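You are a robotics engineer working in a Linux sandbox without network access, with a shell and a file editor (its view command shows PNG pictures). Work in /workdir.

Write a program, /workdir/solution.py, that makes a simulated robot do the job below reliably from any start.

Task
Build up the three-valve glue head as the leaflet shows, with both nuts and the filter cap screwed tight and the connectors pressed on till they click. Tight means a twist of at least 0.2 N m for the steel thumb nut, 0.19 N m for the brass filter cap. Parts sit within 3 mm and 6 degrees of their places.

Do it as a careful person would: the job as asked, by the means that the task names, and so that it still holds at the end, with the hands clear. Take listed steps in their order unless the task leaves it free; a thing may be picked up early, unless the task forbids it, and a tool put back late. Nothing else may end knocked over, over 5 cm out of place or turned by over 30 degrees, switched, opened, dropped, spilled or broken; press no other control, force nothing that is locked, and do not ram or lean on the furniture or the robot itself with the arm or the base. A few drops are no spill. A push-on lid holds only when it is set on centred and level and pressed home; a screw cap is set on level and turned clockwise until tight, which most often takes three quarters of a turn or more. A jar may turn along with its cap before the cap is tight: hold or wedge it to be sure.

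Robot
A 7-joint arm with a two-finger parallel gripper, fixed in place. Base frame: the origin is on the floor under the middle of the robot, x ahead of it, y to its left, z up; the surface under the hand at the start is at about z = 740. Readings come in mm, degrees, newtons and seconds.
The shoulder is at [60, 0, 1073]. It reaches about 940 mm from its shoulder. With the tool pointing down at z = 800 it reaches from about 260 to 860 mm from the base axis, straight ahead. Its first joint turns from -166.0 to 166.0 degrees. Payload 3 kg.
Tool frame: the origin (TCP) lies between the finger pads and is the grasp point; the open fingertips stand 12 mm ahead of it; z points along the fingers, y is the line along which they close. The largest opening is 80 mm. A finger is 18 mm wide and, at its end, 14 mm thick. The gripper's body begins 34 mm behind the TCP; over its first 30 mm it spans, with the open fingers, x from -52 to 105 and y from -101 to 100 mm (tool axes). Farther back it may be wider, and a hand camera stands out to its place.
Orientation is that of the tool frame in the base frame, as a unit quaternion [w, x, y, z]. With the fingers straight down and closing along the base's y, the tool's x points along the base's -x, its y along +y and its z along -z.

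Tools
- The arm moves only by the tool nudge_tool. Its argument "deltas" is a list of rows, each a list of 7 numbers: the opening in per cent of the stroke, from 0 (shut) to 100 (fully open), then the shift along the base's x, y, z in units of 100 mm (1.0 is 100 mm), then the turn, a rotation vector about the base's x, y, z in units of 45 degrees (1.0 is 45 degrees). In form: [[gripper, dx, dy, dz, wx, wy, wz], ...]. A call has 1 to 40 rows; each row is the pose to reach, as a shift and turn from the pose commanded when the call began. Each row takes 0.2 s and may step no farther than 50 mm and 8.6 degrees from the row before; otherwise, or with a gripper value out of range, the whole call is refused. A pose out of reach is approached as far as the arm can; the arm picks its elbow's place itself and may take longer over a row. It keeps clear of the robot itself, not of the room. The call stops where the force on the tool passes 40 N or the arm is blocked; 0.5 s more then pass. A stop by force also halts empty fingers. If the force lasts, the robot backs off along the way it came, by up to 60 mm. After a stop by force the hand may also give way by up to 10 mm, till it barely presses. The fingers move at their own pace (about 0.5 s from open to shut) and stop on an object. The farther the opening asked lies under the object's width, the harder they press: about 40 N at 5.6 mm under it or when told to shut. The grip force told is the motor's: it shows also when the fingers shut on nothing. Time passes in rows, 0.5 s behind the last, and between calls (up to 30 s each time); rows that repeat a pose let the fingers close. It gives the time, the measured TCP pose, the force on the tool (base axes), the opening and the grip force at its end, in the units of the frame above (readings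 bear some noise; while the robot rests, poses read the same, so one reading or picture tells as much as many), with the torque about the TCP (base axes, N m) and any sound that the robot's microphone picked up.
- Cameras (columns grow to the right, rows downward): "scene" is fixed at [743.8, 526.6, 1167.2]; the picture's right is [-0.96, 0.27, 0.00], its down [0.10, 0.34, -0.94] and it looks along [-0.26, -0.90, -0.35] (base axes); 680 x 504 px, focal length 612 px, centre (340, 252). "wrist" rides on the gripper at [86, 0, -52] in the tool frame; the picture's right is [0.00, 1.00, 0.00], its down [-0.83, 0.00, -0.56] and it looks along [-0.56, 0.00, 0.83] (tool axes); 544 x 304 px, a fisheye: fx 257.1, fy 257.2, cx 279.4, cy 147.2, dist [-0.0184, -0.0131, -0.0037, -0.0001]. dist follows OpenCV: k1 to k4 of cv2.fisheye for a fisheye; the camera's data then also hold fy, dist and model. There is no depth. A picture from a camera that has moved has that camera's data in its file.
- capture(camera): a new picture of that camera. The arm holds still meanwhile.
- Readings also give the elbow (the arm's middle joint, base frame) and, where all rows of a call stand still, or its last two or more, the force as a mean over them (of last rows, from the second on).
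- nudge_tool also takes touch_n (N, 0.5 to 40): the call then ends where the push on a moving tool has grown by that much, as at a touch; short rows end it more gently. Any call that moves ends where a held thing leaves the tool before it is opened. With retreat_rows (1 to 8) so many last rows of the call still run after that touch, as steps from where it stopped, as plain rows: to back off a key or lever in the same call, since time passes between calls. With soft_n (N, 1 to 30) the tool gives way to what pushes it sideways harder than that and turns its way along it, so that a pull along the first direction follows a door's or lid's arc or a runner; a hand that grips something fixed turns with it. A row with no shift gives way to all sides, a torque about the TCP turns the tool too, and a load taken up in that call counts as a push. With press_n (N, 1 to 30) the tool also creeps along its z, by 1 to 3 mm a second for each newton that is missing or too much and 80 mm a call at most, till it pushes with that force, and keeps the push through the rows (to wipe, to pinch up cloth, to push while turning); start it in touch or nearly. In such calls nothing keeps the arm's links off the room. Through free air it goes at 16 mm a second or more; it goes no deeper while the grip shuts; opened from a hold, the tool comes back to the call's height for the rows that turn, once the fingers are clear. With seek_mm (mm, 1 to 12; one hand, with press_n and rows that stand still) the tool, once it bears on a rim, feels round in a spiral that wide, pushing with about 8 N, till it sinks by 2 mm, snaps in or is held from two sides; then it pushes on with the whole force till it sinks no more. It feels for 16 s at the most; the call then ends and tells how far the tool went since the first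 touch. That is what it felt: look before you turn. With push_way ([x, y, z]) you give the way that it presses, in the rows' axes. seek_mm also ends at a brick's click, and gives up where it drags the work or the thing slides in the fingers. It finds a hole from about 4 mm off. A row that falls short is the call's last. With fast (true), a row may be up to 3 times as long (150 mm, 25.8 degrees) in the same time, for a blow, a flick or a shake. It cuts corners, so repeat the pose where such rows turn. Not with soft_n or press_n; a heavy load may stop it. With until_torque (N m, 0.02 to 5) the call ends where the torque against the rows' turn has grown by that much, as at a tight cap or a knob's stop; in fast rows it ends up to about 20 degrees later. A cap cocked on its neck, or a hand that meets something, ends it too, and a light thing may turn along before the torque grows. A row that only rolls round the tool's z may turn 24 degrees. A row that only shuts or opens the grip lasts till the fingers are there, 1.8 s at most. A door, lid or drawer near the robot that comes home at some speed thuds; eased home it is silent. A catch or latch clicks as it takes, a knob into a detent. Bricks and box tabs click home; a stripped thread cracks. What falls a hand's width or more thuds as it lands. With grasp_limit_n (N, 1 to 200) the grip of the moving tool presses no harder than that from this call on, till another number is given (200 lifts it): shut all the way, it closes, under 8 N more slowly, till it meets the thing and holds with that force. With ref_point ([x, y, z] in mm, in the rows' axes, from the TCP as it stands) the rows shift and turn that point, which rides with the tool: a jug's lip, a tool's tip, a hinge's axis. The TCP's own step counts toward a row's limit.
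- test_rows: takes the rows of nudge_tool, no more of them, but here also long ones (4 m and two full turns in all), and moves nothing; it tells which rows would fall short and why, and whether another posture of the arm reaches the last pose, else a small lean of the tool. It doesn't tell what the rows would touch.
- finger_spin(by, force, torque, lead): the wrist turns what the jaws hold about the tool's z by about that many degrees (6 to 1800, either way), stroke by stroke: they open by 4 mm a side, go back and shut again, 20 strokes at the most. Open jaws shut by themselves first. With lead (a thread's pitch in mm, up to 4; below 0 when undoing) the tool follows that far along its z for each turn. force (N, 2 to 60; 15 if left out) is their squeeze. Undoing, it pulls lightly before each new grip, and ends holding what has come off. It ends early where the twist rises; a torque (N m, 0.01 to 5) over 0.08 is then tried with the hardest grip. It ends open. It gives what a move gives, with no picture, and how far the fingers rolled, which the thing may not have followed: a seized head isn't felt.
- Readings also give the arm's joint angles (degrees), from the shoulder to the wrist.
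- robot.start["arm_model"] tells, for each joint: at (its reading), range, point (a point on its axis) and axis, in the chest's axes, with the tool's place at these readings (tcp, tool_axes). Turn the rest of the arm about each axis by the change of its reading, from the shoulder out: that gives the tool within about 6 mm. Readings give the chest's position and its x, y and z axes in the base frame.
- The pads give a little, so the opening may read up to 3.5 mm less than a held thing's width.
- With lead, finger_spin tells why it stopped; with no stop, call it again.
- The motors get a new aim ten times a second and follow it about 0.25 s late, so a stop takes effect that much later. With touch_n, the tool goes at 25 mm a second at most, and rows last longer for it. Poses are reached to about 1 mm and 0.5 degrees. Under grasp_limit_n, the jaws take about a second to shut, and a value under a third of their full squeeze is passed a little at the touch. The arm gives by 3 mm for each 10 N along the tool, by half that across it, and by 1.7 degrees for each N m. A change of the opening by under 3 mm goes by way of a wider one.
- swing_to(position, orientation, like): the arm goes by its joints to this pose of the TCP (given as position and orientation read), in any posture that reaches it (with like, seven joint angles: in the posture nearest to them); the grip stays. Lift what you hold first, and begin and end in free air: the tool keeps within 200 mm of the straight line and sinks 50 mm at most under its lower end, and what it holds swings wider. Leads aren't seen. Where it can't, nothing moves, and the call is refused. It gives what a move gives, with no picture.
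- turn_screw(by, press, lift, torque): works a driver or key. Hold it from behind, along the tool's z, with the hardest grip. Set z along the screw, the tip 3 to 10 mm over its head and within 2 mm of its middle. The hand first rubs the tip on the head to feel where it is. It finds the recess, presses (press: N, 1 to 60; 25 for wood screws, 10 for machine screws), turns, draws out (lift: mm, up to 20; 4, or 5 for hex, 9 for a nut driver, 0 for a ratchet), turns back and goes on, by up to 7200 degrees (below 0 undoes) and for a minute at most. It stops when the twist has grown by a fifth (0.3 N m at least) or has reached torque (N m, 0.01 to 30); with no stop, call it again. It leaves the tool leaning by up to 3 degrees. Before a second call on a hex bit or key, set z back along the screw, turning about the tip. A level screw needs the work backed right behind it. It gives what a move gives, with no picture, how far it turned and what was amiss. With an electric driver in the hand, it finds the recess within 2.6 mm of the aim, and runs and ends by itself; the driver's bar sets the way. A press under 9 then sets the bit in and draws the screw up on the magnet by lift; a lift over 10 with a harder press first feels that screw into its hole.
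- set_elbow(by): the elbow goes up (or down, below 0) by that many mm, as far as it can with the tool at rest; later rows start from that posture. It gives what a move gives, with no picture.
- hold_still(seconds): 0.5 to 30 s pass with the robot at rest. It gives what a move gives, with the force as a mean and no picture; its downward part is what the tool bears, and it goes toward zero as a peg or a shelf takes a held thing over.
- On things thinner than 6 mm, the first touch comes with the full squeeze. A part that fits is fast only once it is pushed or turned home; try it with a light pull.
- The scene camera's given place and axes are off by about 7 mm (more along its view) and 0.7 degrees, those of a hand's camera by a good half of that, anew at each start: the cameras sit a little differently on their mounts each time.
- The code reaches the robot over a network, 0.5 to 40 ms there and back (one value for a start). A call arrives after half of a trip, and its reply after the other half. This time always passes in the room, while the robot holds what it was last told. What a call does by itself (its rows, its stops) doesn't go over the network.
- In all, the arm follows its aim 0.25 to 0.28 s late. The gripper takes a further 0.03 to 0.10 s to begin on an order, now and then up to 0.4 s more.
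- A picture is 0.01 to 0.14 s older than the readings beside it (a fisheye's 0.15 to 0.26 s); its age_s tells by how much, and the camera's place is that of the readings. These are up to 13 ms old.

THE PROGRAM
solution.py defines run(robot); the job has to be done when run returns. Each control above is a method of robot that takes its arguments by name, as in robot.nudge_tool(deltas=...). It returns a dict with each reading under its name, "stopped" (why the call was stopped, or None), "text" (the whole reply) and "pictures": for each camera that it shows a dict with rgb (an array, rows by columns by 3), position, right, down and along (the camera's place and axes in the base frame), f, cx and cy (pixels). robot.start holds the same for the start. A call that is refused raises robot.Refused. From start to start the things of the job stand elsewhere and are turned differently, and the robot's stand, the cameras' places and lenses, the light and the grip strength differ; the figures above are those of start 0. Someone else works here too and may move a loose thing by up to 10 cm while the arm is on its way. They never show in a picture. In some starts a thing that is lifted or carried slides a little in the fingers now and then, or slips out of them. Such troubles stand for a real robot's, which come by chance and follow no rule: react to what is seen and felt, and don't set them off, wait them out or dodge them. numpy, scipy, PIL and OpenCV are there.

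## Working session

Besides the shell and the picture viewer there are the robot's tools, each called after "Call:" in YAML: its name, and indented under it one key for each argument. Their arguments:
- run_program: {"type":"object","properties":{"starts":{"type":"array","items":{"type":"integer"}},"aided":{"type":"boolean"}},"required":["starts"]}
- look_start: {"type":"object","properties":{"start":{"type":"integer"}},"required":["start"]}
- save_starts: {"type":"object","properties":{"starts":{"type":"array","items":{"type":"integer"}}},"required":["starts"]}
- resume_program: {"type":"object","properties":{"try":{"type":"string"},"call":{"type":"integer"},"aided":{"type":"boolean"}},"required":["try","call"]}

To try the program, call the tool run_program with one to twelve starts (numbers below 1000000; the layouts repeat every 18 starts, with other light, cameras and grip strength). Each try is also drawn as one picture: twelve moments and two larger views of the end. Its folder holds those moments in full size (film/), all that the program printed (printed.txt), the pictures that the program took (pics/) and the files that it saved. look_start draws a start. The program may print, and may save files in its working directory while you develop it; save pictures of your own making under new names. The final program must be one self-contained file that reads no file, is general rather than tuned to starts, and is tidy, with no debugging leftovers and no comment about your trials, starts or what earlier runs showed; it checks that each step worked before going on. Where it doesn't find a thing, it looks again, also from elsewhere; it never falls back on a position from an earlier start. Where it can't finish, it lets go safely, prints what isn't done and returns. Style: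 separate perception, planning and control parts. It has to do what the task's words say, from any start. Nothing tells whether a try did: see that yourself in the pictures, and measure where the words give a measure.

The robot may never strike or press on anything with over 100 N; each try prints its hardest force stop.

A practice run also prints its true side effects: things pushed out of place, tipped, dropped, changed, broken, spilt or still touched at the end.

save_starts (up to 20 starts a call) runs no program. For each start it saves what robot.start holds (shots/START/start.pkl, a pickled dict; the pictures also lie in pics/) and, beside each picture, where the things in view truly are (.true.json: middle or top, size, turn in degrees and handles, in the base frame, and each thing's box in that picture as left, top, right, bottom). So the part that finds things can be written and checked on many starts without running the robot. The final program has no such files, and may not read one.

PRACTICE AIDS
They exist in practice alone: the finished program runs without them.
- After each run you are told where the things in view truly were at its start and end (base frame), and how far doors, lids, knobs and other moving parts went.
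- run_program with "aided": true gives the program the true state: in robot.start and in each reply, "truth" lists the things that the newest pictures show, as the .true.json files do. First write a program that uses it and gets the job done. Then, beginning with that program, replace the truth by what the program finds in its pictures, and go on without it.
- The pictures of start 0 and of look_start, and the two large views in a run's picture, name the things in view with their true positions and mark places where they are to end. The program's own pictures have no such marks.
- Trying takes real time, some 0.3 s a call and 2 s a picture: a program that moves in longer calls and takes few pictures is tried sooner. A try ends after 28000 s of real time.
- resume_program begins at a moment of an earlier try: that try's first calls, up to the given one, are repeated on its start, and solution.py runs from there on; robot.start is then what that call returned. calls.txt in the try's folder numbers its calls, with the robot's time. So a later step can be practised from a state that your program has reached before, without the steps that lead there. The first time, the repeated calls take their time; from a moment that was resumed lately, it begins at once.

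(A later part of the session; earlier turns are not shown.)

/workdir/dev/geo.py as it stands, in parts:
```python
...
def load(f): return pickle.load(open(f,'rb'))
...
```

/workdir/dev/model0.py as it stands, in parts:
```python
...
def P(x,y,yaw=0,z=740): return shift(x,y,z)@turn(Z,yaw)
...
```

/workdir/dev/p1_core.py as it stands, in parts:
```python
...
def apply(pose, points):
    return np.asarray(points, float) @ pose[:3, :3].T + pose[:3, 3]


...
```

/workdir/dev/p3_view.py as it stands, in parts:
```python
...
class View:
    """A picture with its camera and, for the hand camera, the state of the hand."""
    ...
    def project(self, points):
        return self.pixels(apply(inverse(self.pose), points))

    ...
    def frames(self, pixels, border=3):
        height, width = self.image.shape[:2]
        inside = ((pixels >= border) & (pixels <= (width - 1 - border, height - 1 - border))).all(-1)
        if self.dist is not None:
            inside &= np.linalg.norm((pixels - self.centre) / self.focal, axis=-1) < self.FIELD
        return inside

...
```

Call:
run_program:
  starts: [0]
  aided: true

```text
start 0: the program ran to its end; ended at 89 s after 81 calls; force stops 0; side effects: none; picture: runs/008_start0/film.png
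truly, at the start (base frame, mm): small blue seal middle [692.0, -70.0, 744.0], turned 132.0 degrees; plunger needle middle [780.0, -203.0, 769.0], turned -127.0 degrees; core tube middle [529.0, -101.0, 766.0], turned 118.0 degrees; black valve coil middle [258.0, -564.0, 757.0], turned 138.0 degrees; small blue seal middle [612.0, -310.0, 744.0], turned -180.0 degrees; plunger needle middle [752.0, -239.0, 769.0], turned -127.0 degrees; core tube middle [684.0, -208.0, 766.0], turned 31.0 degrees; black valve coil middle [283.0, -696.0, 757.0], turned 52.0 degrees; small blue seal middle [742.0, -37.0, 744.0], turned 156.0 degrees; plunger needle middle [725.0, -274.0, 769.0], turned -127.0 degrees; core tube middle [422.0, -202.0, 766.0], turned -174.0 degrees; black valve coil middle [100.0, -513.0, 757.0], turned 112.0 degrees; red clamp bar middle [615.0, -411.0, 745.0], turned -141.0 degrees; short filter screen middle [409.0, -290.0, 763.0], turned -26.0 degrees; grey connector middle [443.0, -589.0, 752.0], turned 120.0 degrees; grey connector middle [207.0, -543.0, 752.0], turned -24.0 degrees
truly, at the end (base frame, mm): small blue seal middle [692.0, -70.0, 744.0], turned 132.0 degrees; plunger needle middle [780.0, -203.0, 769.0], turned -127.0 degrees; core tube middle [529.0, -101.0, 766.0], turned 118.0 degrees; black valve coil middle [258.0, -564.0, 757.0], turned 138.0 degrees; small blue seal middle [612.0, -310.0, 744.0], turned -180.0 degrees; plunger needle middle [752.0, -239.0, 769.0], turned -127.0 degrees; core tube middle [684.0, -208.0, 766.0], turned 31.0 degrees; black valve coil middle [283.0, -696.0, 757.0], turned 52.0 degrees; small blue seal middle [742.0, -37.0, 744.0], turned 156.0 degrees; plunger needle middle [725.0, -274.0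, 769.0], turned -127.0 degrees; core tube middle [422.0, -202.0, 766.0], turned -174.0 degrees; black valve coil middle [100.0, -513.0, 757.0], turned 112.0 degrees; red clamp bar middle [615.0, -411.0, 745.0], turned -141.0 degrees; short filter screen middle [409.0, -290.0, 763.0], turned -26.0 degrees; grey connector middle [443.0, -589.0, 752.0], turned 120.0 degrees; grey connector middle [207.0, -543.0, 752.0], turned -24.0 degrees
, 125.7, 5.1, 43.7, -86.3] 58.8
[ 0.  0. -8. -0.  0.  0.] [-1.9  -3.2  -7.1  -0.03  0.36  0.11] [-19.2, 12.1, -18.7, 126.0, 5.5, 42.7, -86.6] 60.3
[  0.   0. -16.  -0.   0.   0.] [ -1.8   -3.7  -15.4   -0.13   0.32   0.  ] [-19.4, 13.1, -18.5, 126.2, 6.0, 41.6, -87.0] 61.9
[  0.   0. -24.  -0.   0.   0.] [ -1.7   -3.5  -22.3   -0.13   0.32   0.  ] [-19.5, 13.9, -18.3, 126.3, 6.4, 40.8, -87.2] 63.4
[  0.   0. -32.  -0.   0.   0.] [ -1.5   -3.6  -29.7   -0.03   0.36   0.11] [-19.6, 14.7, -18.1, 126.4, 6.9, 39.8, -87.6] 64.9
[  0.   0. -40.  -0.   0.   0.] [ -1.8   -3.7  -38.8   -0.13   0.32   0.  ] [-19.9, 15.8, -17.9, 126.6, 7.5, 38.7, -88.0] 66.5
[  0.   0. -32.  -0.   0.   0.] [ -1.4   -4.9  -29.8   -0.13   0.32   0.15] [-19.8, 14.9, -18.1, 126.2, 6.9, 39.9, -87.7] 68.0
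[  0.   0. -24.  -0.   0.   0.] [ -1.    -3.7  -21.5   -0.24   0.27   0.15] [-19.6, 13.9, -18.2, 126.2, 6.4, 40.9, -87.2] 69.5
[  0.   0. -16.  -0.   0.   0.] [ -1.2   -3.3  -15.4   -0.13   0.32   0.15] [-19.5, 13.2, -18.3, 126.1, 6.0, 41.6, -86.9] 71.0
[ 0.  0. -8. -0.  0.  0.] [-0.7  -3.5  -6.3  -0.24  0.27  0.15] [-19.4, 12.2, -18.5, 125.8, 5.5, 42.8, -86.5] 72.6
[ 0.  0.  0. -0.  0.  0.] [-1.3  -4.1   0.9  -0.13  0.32  0.  ] [-19.4, 11.4, -18.6, 125.5, 5.1, 43.8, -86.4] 74.1
[ 0.  0. -8. -0.  0.  0.] [-0.7  -4.2  -7.1  -0.03  0.36  0.  ] [-19.5, 12.3, -18.4, 125.7, 5.5, 42.8, -86.6] 75.7
[  0.   0. -16.  -0.   0.   0.] [ -0.9   -3.8  -15.1   -0.13   0.32   0.  ] [-19.6, 13.1, -18.3, 126.0, 6.0, 41.7, -86.9] 77.2
[  0.   0. -24.  -0.   0.   0.] [ -1.4   -4.1  -22.4   -0.13   0.32   0.  ] [-19.8, 13.9, -18.1, 126.2, 6.4, 40.8, -87.3] 78.7
[  0.   0. -32.  -0.   0.   0.] [ -2.8   -3.5  -31.4   -0.13   0.32   0.  ] [-19.9, 14.7, -17.9, 126.7, 6.8, 39.5, -87.6] 80.3
[  0.   0. -40.  -0.   0.   0.] [ -1.1   -2.8  -39.    -0.13   0.32   0.  ] [-20.0, 15.8, -17.6, 126.6, 7.3, 38.6, -87.8] 81.8
[  0.   0. -32.  -0.   0.   0.] [ -1.1   -3.7  -31.8   -0.03   0.36   0.  ] [-20.0, 15.0, -17.8, 126.4, 6.9, 39.6, -87.6] 83.3
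[  0.   0. -24.  -0.   0.   0.] [ -1.3   -4.3  -22.8   -0.13   0.32   0.  ] [-19.9, 14.0, -18.0, 126.2, 6.4, 40.7, -87.3] 84.9
[  0.   0. -16.  -0.   0.   0.] [ -2.    -2.7  -15.3   -0.13   0.32   0.  ] [-19.7, 13.0, -18.1, 126.3, 5.8, 41.6, -86.8] 86.4
[ 0.  0. -8. -0.  0.  0.] [-0.4  -4.2  -6.8  -0.13  0.32  0.  ] [-19.7, 12.3, -18.2, 125.7, 5.4, 42.8, -86.6] 87.9
[ 0.  0.  0. -0.  0.  0.] [-1.2  -2.5   0.6  -0.13  0.32  0.  ] [-19.5, 11.3, -18.3, 125.7, 4.9, 43.7, -86.1] 89.5
```

```bash
cd /workdir; cat $(ls -d runs/* | tail -1)/printed.txt | cut -c1-250 | head -64
```

```text
[0.4 0.  0.  0.  0.  0. ] [ 0.   -0.9  -0.2   0.11  0.04  0.  ] [-18.9, 11.3, -18.8, 125.9, 5.6, 43.4, -86.5] 3.7
[0.8 0.  0.  0.  0.  0. ] [-0.3  -2.4  -0.1   0.11  0.04  0.  ] [-19.0, 11.5, -18.8, 125.7, 5.6, 43.5, -86.6] 4.6
[1.2 0.  0.  0.  0.  0. ] [ 0.7  -2.6   1.2   0.11  0.04  0.11] [-19.0, 11.5, -18.8, 125.5, 5.6, 43.7, -86.6] 5.5
[1.6 0.  0.  0.  0.  0. ] [ 0.7  -2.6   1.2   0.11  0.04  0.  ] [-19.0, 11.5, -18.8, 125.5, 5.6, 43.7, -86.6] 6.5
[2. 0. 0. 0. 0. 0.] [ 1.8  -3.    1.1   0.11  0.04  0.  ] [-19.0, 11.6, -18.8, 125.3, 5.7, 43.7, -86.6] 7.4
[2.4 0.  0.  0.  0.  0. ] [ 1.8  -3.    1.1   0.11  0.04  0.  ] [-19.0, 11.6, -18.8, 125.3, 5.7, 43.7, -86.6] 8.3
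[2.8 0.  0.  0.  0.  0. ] [ 1.3  -3.8   1.1   0.11  0.04  0.  ] [-19.1, 11.7, -18.8, 125.2, 5.7, 43.8, -86.7] 9.3
[3.2 0.  0.  0.  0.  0. ] [ 1.5 -2.9  1.   0.   0.   0. ] [-19.0, 11.6, -18.7, 125.3, 5.7, 43.7, -86.6] 10.2
[2.8 0.  0.  0.  0.  0. ] [ 1.5  -2.9   1.    0.06  0.15  0.  ] [-19.0, 11.6, -18.7, 125.3, 5.7, 43.7, -86.6] 11.2
[2.4 0.  0.  0.  0.  0. ] [ 0.7 -2.6  1.1  0.   0.   0. ] [-19.0, 11.5, -18.8, 125.5, 5.6, 43.7, -86.6] 12.1
[2. 0. 0. 0. 0. 0.] [ 0.8  -2.6   1.1   0.06  0.15  0.  ] [-19.0, 11.5, -18.8, 125.5, 5.6, 43.7, -86.6] 13.0
[1.6 0.  0.  0.  0.  0. ] [-0.3 -2.4  1.1  0.   0.   0. ] [-19.0, 11.3, -18.8, 125.7, 5.6, 43.6, -86.6] 13.9
[1.2 0.  0.  0.  0.  0. ] [-0.3  -2.3   1.1   0.06  0.15  0.  ] [-19.0, 11.3, -18.8, 125.7, 5.6, 43.6, -86.6] 14.9
[0.8 0.  0.  0.  0.  0. ] [-0.3  -2.4   1.1   0.06  0.15  0.  ] [-19.0, 11.3, -18.8, 125.7, 5.6, 43.6, -86.6] 15.8
[0.4 0.  0.  0.  0.  0. ] [-1.3 -2.1  1.   0.   0.   0. ] [-19.0, 11.2, -18.8, 125.9, 5.5, 43.5, -86.6] 16.8
[0. 0. 0. 0. 0. 0.] [-1.6  -3.1   1.2   0.06  0.15  0.  ] [-19.1, 11.3, -18.9, 125.8, 5.6, 43.6, -86.7] 17.7
[0.  0.4 0.  0.  0.  0. ] [-1.5  -3.    1.2   0.06  0.15  0.  ] [-19.1, 11.2, -18.9, 125.8, 5.6, 43.6, -86.7] 18.6
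[0.  0.8 0.  0.  0.  0. ] [-1.5  -3.    1.2   0.06  0.15  0.  ] [-19.1, 11.2, -18.9, 125.8, 5.6, 43.6, -86.7] 19.6
[0.  1.2 0.  0.  0.  0. ] [-1.2  -2.1   0.    0.11  0.04  0.  ] [-19.0, 11.3, -18.8, 125.9, 5.6, 43.4, -86.6] 20.5
[0.  1.6 0.  0.  0.  0. ] [-1.2  -2.1   0.    0.11  0.04  0.  ] [-19.0, 11.3, -18.8, 125.9, 5.6, 43.4, -86.6] 21.4
[0. 2. 0. 0. 0. 0.] [-1.8  -0.9   1.1   0.11  0.04  0.  ] [-19.0, 11.0, -18.8, 126.2, 5.4, 43.5, -86.4] 22.4
[0.  2.4 0.  0.  0.  0. ] [-1.7 -1.   1.2  0.   0.   0. ] [-19.0, 11.0, -18.8, 126.2, 5.4, 43.5, -86.5] 23.3
[0.  2.8 0.  0.  0.  0. ] [-1.7  -1.    1.2   0.11  0.04  0.  ] [-19.0, 11.0, -18.8, 126.2, 5.4, 43.5, -86.5] 24.2
[0.  3.2 0.  0.  0.  0. ] [-1.8  -1.    1.2   0.11  0.04  0.  ] [-19.0, 11.0, -18.8, 126.2, 5.4, 43.5, -86.5] 25.2
[0.  2.8 0.  0.  0.  0. ] [-1.7  -1.    1.2   0.11  0.04  0.  ] [-19.0, 11.0, -18.8, 126.2, 5.4, 43.5, -86.5] 26.1
[0.  2.4 0.  0.  0.  0. ] [-1.7 -1.   1.2  0.   0.   0. ] [-19.0, 11.0, -18.8, 126.2, 5.4, 43.5, -86.5] 27.0
[0. 2. 0. 0. 0. 0.] [-1.8  -1.    2.3   0.11  0.04  0.  ] [-19.0, 10.9, -18.8, 126.1, 5.4, 43.6, -86.4] 28.0
[0.  1.6 0.  0.  0.  0. ] [-2.1 -1.9  1.1  0.   0.   0. ] [-19.1, 11.1, -18.8, 126.1, 5.5, 43.5, -86.6] 28.9
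[0.  1.2 0.  0.  0.  0. ] [-2.   -1.    1.1  -0.    0.    0.11] [-19.0, 11.0, -18.8, 126.2, 5.4, 43.5, -86.5] 29.8
[0.  0.8 0.  0.  0.  0. ] [-1.2  -2.5   1.2   0.11  0.04  0.  ] [-19.1, 11.2, -18.8, 125.8, 5.5, 43.6, -86.6] 30.8
[0.  0.4 0.  0.  0.  0. ] [-1.2 -2.5  1.3  0.   0.   0. ] [-19.1, 11.2, -18.8, 125.8, 5.5, 43.6, -86.6] 31.7
[0. 0. 0. 0. 0. 0.] [-1.6  -3.6   1.3   0.11  0.04  0.  ] [-19.2, 11.3, -18.8, 125.8, 5.6, 43.6, -86.7] 32.6
[0.  0.  0.4 0.  0.  0. ] [-1.6 -3.6  1.3  0.   0.   0. ] [-19.1, 11.3, -18.8, 125.8, 5.6, 43.6, -86.7] 33.6
[0.  0.  0.8 0.  0.  0. ] [-1.1  -2.5   2.3   0.11  0.04  0.  ] [-19.1, 11.1, -18.8, 125.8, 5.5, 43.7, -86.6] 34.5
[0.  0.  1.2 0.  0.  0. ] [-1.6  -3.3   2.2   0.11  0.04  0.  ] [-19.1, 11.2, -18.9, 125.7, 5.5, 43.8, -86.7] 35.4
[0.  0.  1.6 0.  0.  0. ] [-1.5  -3.3   2.2   0.11  0.04  0.  ] [-19.1, 11.2, -18.9, 125.7, 5.5, 43.7, -86.7] 36.4
[0. 0. 2. 0. 0. 0.] [-1.7  -4.5   3.3   0.11  0.04  0.  ] [-19.2, 11.1, -18.9, 125.6, 5.5, 43.9, -86.8] 37.3
[0.  0.  2.4 0.  0.  0. ] [-1.4 -3.3  4.1  0.   0.   0. ] [-19.1, 10.9, -18.9, 125.7, 5.4, 44.0, -86.6] 38.2
[0.  0.  2.8 0.  0.  0. ] [-1.5  -3.3   4.1   0.11  0.04  0.  ] [-19.1, 10.9, -18.9, 125.7, 5.4, 44.0, -86.6] 39.2
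[0.  0.  3.2 0.  0.  0. ] [-0.5  -3.4   5.1   0.11  0.04  0.11] [-19.1, 11.0, -18.9, 125.5, 5.4, 44.2, -86.5] 40.1
[0.  0.  2.8 0.  0.  0. ] [-0.7  -3.4   4.    0.11  0.04  0.  ] [-19.1, 11.1, -18.8, 125.5, 5.4, 44.0, -86.6] 41.0
[0.  0.  2.4 0.  0.  0. ] [-0.7  -3.4   4.    0.11  0.04  0.  ] [-19.1, 11.1, -18.8, 125.5, 5.4, 44.0, -86.6] 42.0
[0. 0. 2. 0. 0. 0.] [-0.7  -3.3   3.1   0.11  0.04  0.  ] [-19.1, 11.2, -18.8, 125.6, 5.5, 43.9, -86.6] 42.9
[0.  0.  1.6 0.  0.  0. ] [-1.5 -3.2  3.2  0.   0.   0. ] [-19.1, 11.0, -18.9, 125.8, 5.4, 43.8, -86.6] 43.8
[0.  0.  1.2 0.  0.  0. ] [-1.5  -3.2   3.2   0.06  0.15  0.  ] [-19.1, 11.0, -18.9, 125.8, 5.4, 43.8, -86.6] 44.8
[0.  0.  0.8 0.  0.  0. ] [-1.5  -3.2   3.2   0.06  0.15  0.  ] [-19.1, 11.0, -18.9, 125.8, 5.4, 43.8, -86.6] 45.7
[0.  0.  0.4 0.  0.  0. ] [-2.   -4.2   2.3   0.06  0.15  0.  ] [-19.2, 11.2, -18.9, 125.7, 5.5, 43.7, -86.8] 46.6
[0. 0. 0. 0. 0. 0.] [-0.8  -4.5   1.    0.06  0.15  0.  ] [-19.2, 11.4, -18.8, 125.6, 5.6, 43.7, -86.8] 47.6
[0.   0.   0.   0.15 0.   0.  ] [-0.6  -3.4   1.2  -0.   -0.    0.15] [-19.2, 11.4, -18.8, 125.6, 5.6, 43.6, -86.7] 48.5
[0.  0.  0.  0.3 0.  0. ] [-0.6  -3.4   1.2   0.11  0.04  0.  ] [-19.2, 11.4, -18.8, 125.6, 5.6, 43.6, -86.7] 49.4
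[0.   0.   0.   0.45 0.   0.  ] [-0.6  -3.4   1.2   0.11  0.04  0.  ] [-19.2, 11.4, -18.8, 125.6, 5.6, 43.6, -86.7] 50.4
[0.  0.  0.  0.6 0.  0. ] [-1.4  -3.2   1.2   0.59  0.37  0.  ] [-19.3, 11.5, -18.7, 125.3, 6.0, 44.5, -87.1] 51.3
[0.   0.   0.   0.75 0.   0.  ] [-1.4  -3.2   1.2   0.59  0.37  0.  ] [-19.3, 11.5, -18.7, 125.3, 6.0, 44.5, -87.1] 52.2
[0.  0.  0.  0.9 0.  0. ] [-1.4  -3.2   1.2   0.59  0.37  0.  ] [-19.3, 11.5, -18.7, 125.3, 6.0, 44.5, -87.1] 53.2
[0.   0.   0.   0.75 0.   0.  ] [-1.4  -3.3   1.2   0.59  0.37  0.  ] [-19.3, 11.5, -18.7, 125.3, 6.0, 44.5, -87.1] 54.1
[0.  0.  0.  0.6 0.  0. ] [-1.4  -3.2   1.2   0.59  0.37  0.  ] [-19.3, 11.5, -18.7, 125.3, 6.0, 44.5, -87.1] 55.0
[0.   0.   0.   0.45 0.   0.  ] [-1.4  -3.3   1.2   0.59  0.37  0.  ] [-19.3, 11.5, -18.7, 125.3, 6.0, 44.5, -87.1] 56.0
[0.  0.  0.  0.3 0.  0. ] [-1.5  -3.4   1.    0.27  0.24  0.  ] [-19.3, 11.4, -18.8, 125.5, 5.7, 44.1, -86.9] 56.9
[0.   0.   0.   0.15 0.   0.  ] [-1.5  -3.4   1.    0.27  0.24  0.  ] [-19.3, 11.4, -18.8, 125.5, 5.7, 44.1, -86.9] 57.9
[ 0.  0.  0. -0.  0.  0.] [-1.5  -3.3   1.   -0.13  0.32  0.  ] [-19.0, 11.3, -18.9, 125.7, 5.1, 43.7, -86.3] 58.8
[ 0.  0. -8. -0.  0.  0.] [-1.9  -3.2  -7.1  -0.03  0.36  0.11] [-19.2, 12.1, -18.7, 126.0, 5.5, 42.7, -86.6] 60.3
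[  0.   0. -16.  -0.   0.   0.] [ -1.8   -3.7  -15.4   -0.13   0.32   0.  ] [-19.4, 13.1, -18.5, 126.2, 6.0, 41.6, -87.0] 61.9
[  0.   0. -24.  -0.   0.   0.] [ -1.7   -3.5  -22.3   -0.13   0.32   0.  ] [-19.5, 13.9, -18.3, 126.3, 6.4, 40.8, -87.2] 63.4
[  0.   0. -32.  -0.   0.   0.] [ -1.5   -3.6  -29.7   -0.03   0.36   0.11] [-19.6, 14.7, -18.1, 126.4, 6.9, 39.8, -87.6] 64.9
```

```bash
cd /workdir/dev; cat > col0.py <<'EOF'
from model0 import *
for i in range(18):
    d=pickle.load(open(f'../shots/{i}/start.pkl','rb'))
    v=View(d['pictures']['wrist'])
    im=cv2.GaussianBlur(v.image,(0,0),.7)
    l=np.log(im+12);a=l[...,0]-l[...,1];b=l[...,2]-l[...,1]
    m=(a<-.06)&(a+b<-.15)&(im[...,1]>50)&(a>-.6)&(b>-.5)
    a0,b0,l0=np.median(a[m]),np.median(b[m]),np.median(l[...,1][m])
    out=f'{i} table {a0:.2f} {b0:.2f} {np.exp(l0):.0f} spread {np.percentile(a[m]-a0,[2,98])} {np.percentile(b[m]-b0,[2,98])}'
    T=json.load(open(f'../shots/{i}/pics/000_scene.true.json'))['things']
    seen=set()
    for t in T:
        k=t['name'].split()[-1]
        p=P(*t['centre'][:2],t['yaw'],t['foot_top_z'][1])
        q={'connector':(6,5,0),'coil':(13,25,0),'seal':(10,0,0),'tube':(0,0,-25),'bar':(16,0,0)}.get(k)
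        if q is None or k in seen: continue
        u=v.project(apply(p,q))
        if not v.frames(u,20) or u[1]>200 or abs(u[0]-279)>180: continue
        seen.add(k);x,y=np.round(u).astype(int)
        out+=f' | {k} {a[y,x]-a0:.2f} {b[y,x]-b0:.2f} {l[y,x,1]-l0:.1f}'
    print(out)
EOF
python3 col0.py
```

```text
0 table -0.18 -0.05 162 spread [-0.03  0.03] [-0.02  0.02] | seal -0.26 0.42 -0.4 | tube 0.25 -0.31 -0.1 | bar 1.22 -0.14 -1.1
1 table -0.11 -0.18 129 spread [-0.03  0.03] [-0.03  0.03] | coil 0.06 0.04 -1.1 | bar 1.11 -0.12 -0.5 | connector 0.14 0.14 0.3
2 table -0.12 -0.15 156 spread [-0.04  0.03] [-0.04  0.02] | seal -0.01 0.01 0.1 | tube 0.15 -0.26 -0.2 | coil 0.13 0.09 -0.4 | bar 1.06 -0.24 -0.9 | connector 0.13 0.13 0.2
3 table -0.13 -0.13 139 spread [-0.03  0.03] [-0.03  0.03] | coil -0.03 -0.03 -0.1 | tube 0.20 -0.63 -0.4 | bar 1.22 -0.29 -1.0 | connector 0.05 0.06 -0.5
4 table -0.16 -0.09 138 spread [-0.05  0.03] [-0.03  0.03] | seal -0.01 0.26 -0.3 | tube 0.11 -0.17 -0.1 | coil -0.11 0.01 -0.8 | bar 1.16 -0.19 -1.0 | connector 0.09 0.13 -0.4
5 table -0.11 -0.10 168 spread [-0.05  0.02] [-0.03  0.02] | coil -0.00 -0.00 0.0 | seal 0.00 0.04 0.1 | bar 0.17 0.00 0.1 | connector 0.09 0.09 0.1
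6 table -0.15 -0.11 152 spread [-0.02  0.03] [-0.02  0.02] | seal -0.09 0.25 -0.1 | tube 0.22 -0.20 0.2 | coil 0.01 0.00 -0.1
7 table -0.22 -0.06 111 spread [-0.07  0.05] [-0.03  0.05] | seal -0.03 0.16 -0.0 | coil 0.05 0.25 -1.0 | bar 1.21 -0.04 -0.6 | connector 0.16 0.11 0.3
8 table -0.15 -0.14 136 spread [-0.03  0.04] [-0.04  0.03] | seal -0.54 0.55 -0.6 | tube 0.23 -0.28 0.1
9 table -0.16 -0.12 164 spread [-0.03  0.07] [-0.03  0.05] | seal -0.31 0.48 -0.7 | tube 0.30 -0.69 -0.6 | coil -0.00 -0.00 -0.1 | bar 0.36 -0.05 -0.2 | connector 0.06 0.05 -0.2
10 table -0.19 -0.11 133 spread [-0.06  0.04] [-0.04  0.03] | seal -0.60 0.58 -0.5 | tube 0.30 -0.47 -0.3 | connector 0.13 0.11 -0.0
11 table -0.17 -0.10 143 spread [-0.04  0.04] [-0.02  0.04] | tube 0.22 -0.24 0.2 | coil 0.10 0.11 -0.6 | seal -0.12 0.22 -0.1 | bar 1.07 -0.15 -0.8 | connector 0.13 0.12 0.2
12 table -0.15 -0.08 166 spread [-0.03  0.03] [-0.02  0.02] | seal -0.33 0.50 -0.5 | tube 0.22 -0.29 -0.1 | bar 1.10 -0.21 -1.1
13 table -0.12 -0.14 181 spread [-0.02  0.03] [-0.02  0.02] | seal -0.07 0.16 -0.2 | tube 0.15 -0.14 -0.4 | coil 0.05 0.06 -0.9
14 table -0.16 -0.13 118 spread [-0.04  0.04] [-0.04  0.03] | seal -0.10 0.28 -0.0 | tube 0.20 -0.52 -0.3 | coil -0.00 0.02 -0.7 | bar 1.19 -0.29 -1.0 | connector 0.12 0.12 0.1
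15 table -0.14 -0.10 135 spread [-0.05  0.03] [-0.04  0.02] | tube 0.25 -0.21 0.3 | coil 0.13 0.12 -0.3 | seal -0.02 0.12 0.1 | bar 1.13 -0.15 -0.8 | connector 0.11 0.11 0.1
16 table -0.13 -0.11 160 spread [-0.03  0.05] [-0.03  0.02] | seal -0.17 0.24 -0.8 | tube 0.31 -0.71 -0.6 | connector 0.12 0.12 -0.0
17 table -0.16 -0.10 158 spread [-0.04  0.04] [-0.03  0.04] | seal -0.50 0.51 -0.6 | coil 0.02 0.09 -1.0 | tube 0.19 -0.52 -0.3
```

```bash
cd /workdir; ls; ls dev; cat dev/p1_core.py
```

```text
dev
pics
runs
shots
solution.py
start0
view
B0.pkl
B1.pkl
__pycache__
base.py
cal0.py
cal1.py
cal2.py
col0.py
crop.py
fit0.py
geo.py
model0.py
mont.py
p1_core.py
p3_view.py
x0.npy
"""Builds the three-valve glue head of the leaflet.

Lengths are in mm, angles in degrees, forces in N; poses are 4x4 matrices in the base frame.
The parts of this file: geometry, the models of the kit, perception, planning, control, the job.
"""
import itertools

import cv2
import numpy as np
from scipy import ndimage
from scipy.spatial.transform import Rotation

# ----------------------------------------------------------------------------------------------
# Geometry
# ----------------------------------------------------------------------------------------------

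X, Y, Z = np.eye(3)


def unit(v):
    v = np.asarray(v, float)
    return v / (np.linalg.norm(v, axis=-1, keepdims=True) + 1e-12)


def shift(x=0.0, y=0.0, z=0.0):
    pose = np.eye(4)
    pose[:3, 3] = x, y, z
    return pose


def turn(axis, degrees):
    pose = np.eye(4)
    pose[:3, :3] = Rotation.from_rotvec(np.asarray(axis, float) * degrees, degrees=True).as_matrix()
    return pose


def inverse(pose):
    out = np.eye(4)
    out[:3, :3] = pose[:3, :3].T
    out[:3, 3] = -pose[:3, 3] @ pose[:3, :3]
    return out


def apply(pose, points):
    return np.asarray(points, float) @ pose[:3, :3].T + pose[:3, 3]


def nudged(pose, twist):
    """The pose after a shift and a turn (six numbers) in its own axes."""
    return pose @ shift(*twist[:3]) @ turn(twist[3:], 1.0)


def twist_of(pose):
    return np.r_[pose[:3, 3], Rotation.from_matrix(pose[:3, :3]).as_rotvec(degrees=True)]


def gap(a, b):
    """Shift and rotation vector, in base axes, that lead from pose a to pose b."""
    spin = Rotation.from_matrix(b[:3, :3] @ a[:3, :3].T).as_rotvec(degrees=True)
    return b[:3, 3] - a[:3, 3], spin


def between(a, b, share):
    move, spin = gap(a, b)
    pose = turn(spin, share) @ a
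    pose[:3, 3] = a[:3, 3] + move * share
    return pose


def yaw_of(pose):
    return float(np.degrees(np.arctan2(pose[1, 0], pose[0, 0])))


def angle_between(a, b):
    return float(np.degrees(np.arccos(np.clip(unit(a) @ unit(b), -1, 1))))


def wrap(degrees, period=360.0):
    return (degrees + period / 2) % period - period / 2


def distance(a, b):
    return float(np.linalg.norm(a[:3, 3] - b[:3, 3]))


class Solid:
    """A convex body: its bounding planes, its corners and sample points on its edges.

    An edge sample is a row of point, tangent and the normals of the two faces that meet there.
    """
    SIDES = 12

    def __init__(self, planes=None, corners=None, edges=None, mantle=None):
        self.planes = planes
        self.corners = corners
        self.edges = np.zeros((0, 4, 3)) if edges is None else edges
        self.mantle = mantle


def box(x0, x1, y0, y1, z0, z1, step=3.0, edges='all'):
    low, high = np.array([x0, y0, z0], float), np.array([x1, y1, z1], float)
    planes = np.array([[*a, h] for a, h in zip(np.eye(3), high)]
                      + [[*-a, -l] for a, l in zip(np.eye(3), low)])
    samples = []
    for along in range(3):
        a, b = [k for k in range(3) if k != along]
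        count = max(2, int((high[along] - low[along]) / step))
        for sa, sb in itertools.product((-1, 1), repeat=2):
            if edges == 'none' or (edges == 'top' and (b, sb) != (2, 1)):
                continue
            rows = np.zeros((count, 4, 3))
            rows[:, 0, along] = np.linspace(low[along], high[along], count + 2)[1:-1]
            rows[:, 0, a] = high[a] if sa > 0 else low[a]
            rows[:, 0, b] = high[b] if sb > 0 else low[b]
            rows[:, 1, along], rows[:, 2, a], rows[:, 3, b] = 1, sa, sb
            samples.append(rows)
    corners = np.array(list(itertools.product((x0, x1), (y0, y1), (z0, z1))), float)
    return Solid(np.resize(planes, (Solid.SIDES + 2, 4)), corners,
                 np.concatenate(samples) if samples else None)


def spokes(count):
    angles = (np.arange(count) + 0.5) * 2 * np.pi / count
    return np.stack([np.cos(angles), np.sin(angles), 0 * angles], 1)


def circle_samples(radius, z, face, wall, frame):
    out = spokes(int(np.clip(2.2 * radius, 10, 36)))
    rows = np.stack([radius * out + z * Z, np.cross(Z, out), face * Z + 0 * out,
                     out if wall else face * Z + 0 * out], 1) @ frame[:3, :3].T
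    rows[:, 0] += frame[:3, 3]
    return rows


def rod(radius, z0, z1, frame=np.eye(4), rims=(True, True), sides=True):
    """A cylinder along the z of its frame; rims and sides tell which outlines show in pictures."""
    out = spokes(Solid.SIDES)
    normals = np.vstack([out, Z, -Z]) @ frame[:3, :3].T
    offsets = np.r_[np.full(Solid.SIDES, radius * np.cos(np.pi / Solid.SIDES)), z1, -z0]
    corners = apply(frame, np.vstack([radius * spokes(16) + z * Z for z in (z0, z1)]))
    samples = [circle_samples(radius, z, face, True, frame)
               for z, face, shown in zip((z0, z1), (-1, 1), rims) if shown]
    return Solid(np.c_[normals, offsets + normals @ frame[:3, 3]], corners,
                 np.concatenate(samples) if samples else None,
                 (frame, radius, z0, z1) if sides else None)


def rim(radius, z, frame=np.eye(4), face=1):
    """The edge of a hole or a spot on a flat face."""
    return Solid(edges=circle_samples(radius, z, face, False, frame))


class Shape:
    """A rigid thing made of convex solids."""

    def __init__(self, *solids):
        self.solids = [s for s in solids if s.planes is not None]
        self.planes = np.array([s.planes for s in self.solids])
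        self.corners = np.vstack([s.corners for s in self.solids])
        self.edges = np.concatenate([s.edges for s in solids])
        self.mantles = [s.mantle for s in solids if s.mantle]
        self.middle = (self.corners.min(0) + self.corners.max(0)) / 2
        self.radius = np.linalg.norm(self.corners - self.middle, axis=1).max()

    def outline(self, eye):
        """Points and tangents of the edges that face the eye, in the shape's own frame."""
        facing = np.einsum('nkj,nj->nk', self.edges[:, 2:], unit(eye - self.edges[:, 0])).max(1) > 0.02
        points, tangents = [self.edges[facing, 0]], [self.edges[facing, 1]]
        for frame, radius, z0, z1 in self.mantles:
            level = apply(inverse(frame), eye) * (1, 1, 0)
            near = radius / (np.linalg.norm(level) + 1e-9)
            if near < 0.8:
                heights = np.linspace(z0, z1, max(2, int((z1 - z0) / 2.5)) + 2)[1:-1, None] * Z
                for side in (-1, 1):
                    foot = near * unit(level) + side * np.sqrt(1 - near ** 2) * np.cross(Z, unit(level))
                    points.append(apply(frame, radius * foot + heights))
                    tangents.append(np.tile(frame[:3, 2], (len(heights), 1)))
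        return np.vstack(points), np.vstack(tangents)

    def hides(self, eye, points, margin=-0.25):
        """Which points lie behind this shape (grown by margin), all in the shape's own frame."""
        sight = eye - points
        length = np.linalg.norm(sight, axis=1)
        sight = sight / length[:, None]
        along = ((self.middle - points) * sight).sum(1)
        aside = np.linalg.norm(self.middle - points - along[:, None] * sight, axis=1)
        near = np.flatnonzero((aside < self.radius + abs(margin)) & (along > -self.radius))
        hidden = np.zeros(len(points), bool)
        if len(near):
            normals = self.planes[..., :3].reshape(-1, 3).T
            slack = self.planes[..., 3].ravel() + margin - points[near] @ normals
            rate = sight[near] @ normals + 1e-9
            size = (len(near), *self.planes.shape[:2])
            cross = (slack / rate).reshape(size)
            leaving = (rate > 0).reshape(size)
            enter = np.where(leaving, 0, cross).max(2).clip(0)
            leave = np.minimum(np.where(leaving, cross, np.inf).min(2), length[near, None])
            hidden[near] = (leave > enter + 0.05).any(1)
        return hidden

    def clearance(self, points):
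        """About how far the points (own frame) are from the shape; below 0 inside it."""
        heights = np.einsum('nj,skj->nsk', points, self.planes[..., :3]) - self.planes[..., 3]
        return heights.max(2).min(1)


class Body:
    """A shape at a pose."""

    def __init__(self, kind, pose, shape=None):
        self.kind = kind
        self.pose = pose
        self.shape = shape or SHAPES[kind]

    @property
    def place(self):
        return self.pose[:3, 3]

    @property
    def middle(self):
        return apply(self.pose, self.shape.middle)

    def hides(self, eye, points, margin=-0.25):
        back = inverse(self.pose)
        return self.shape.hides(apply(back, eye), apply(back, points), margin)
```

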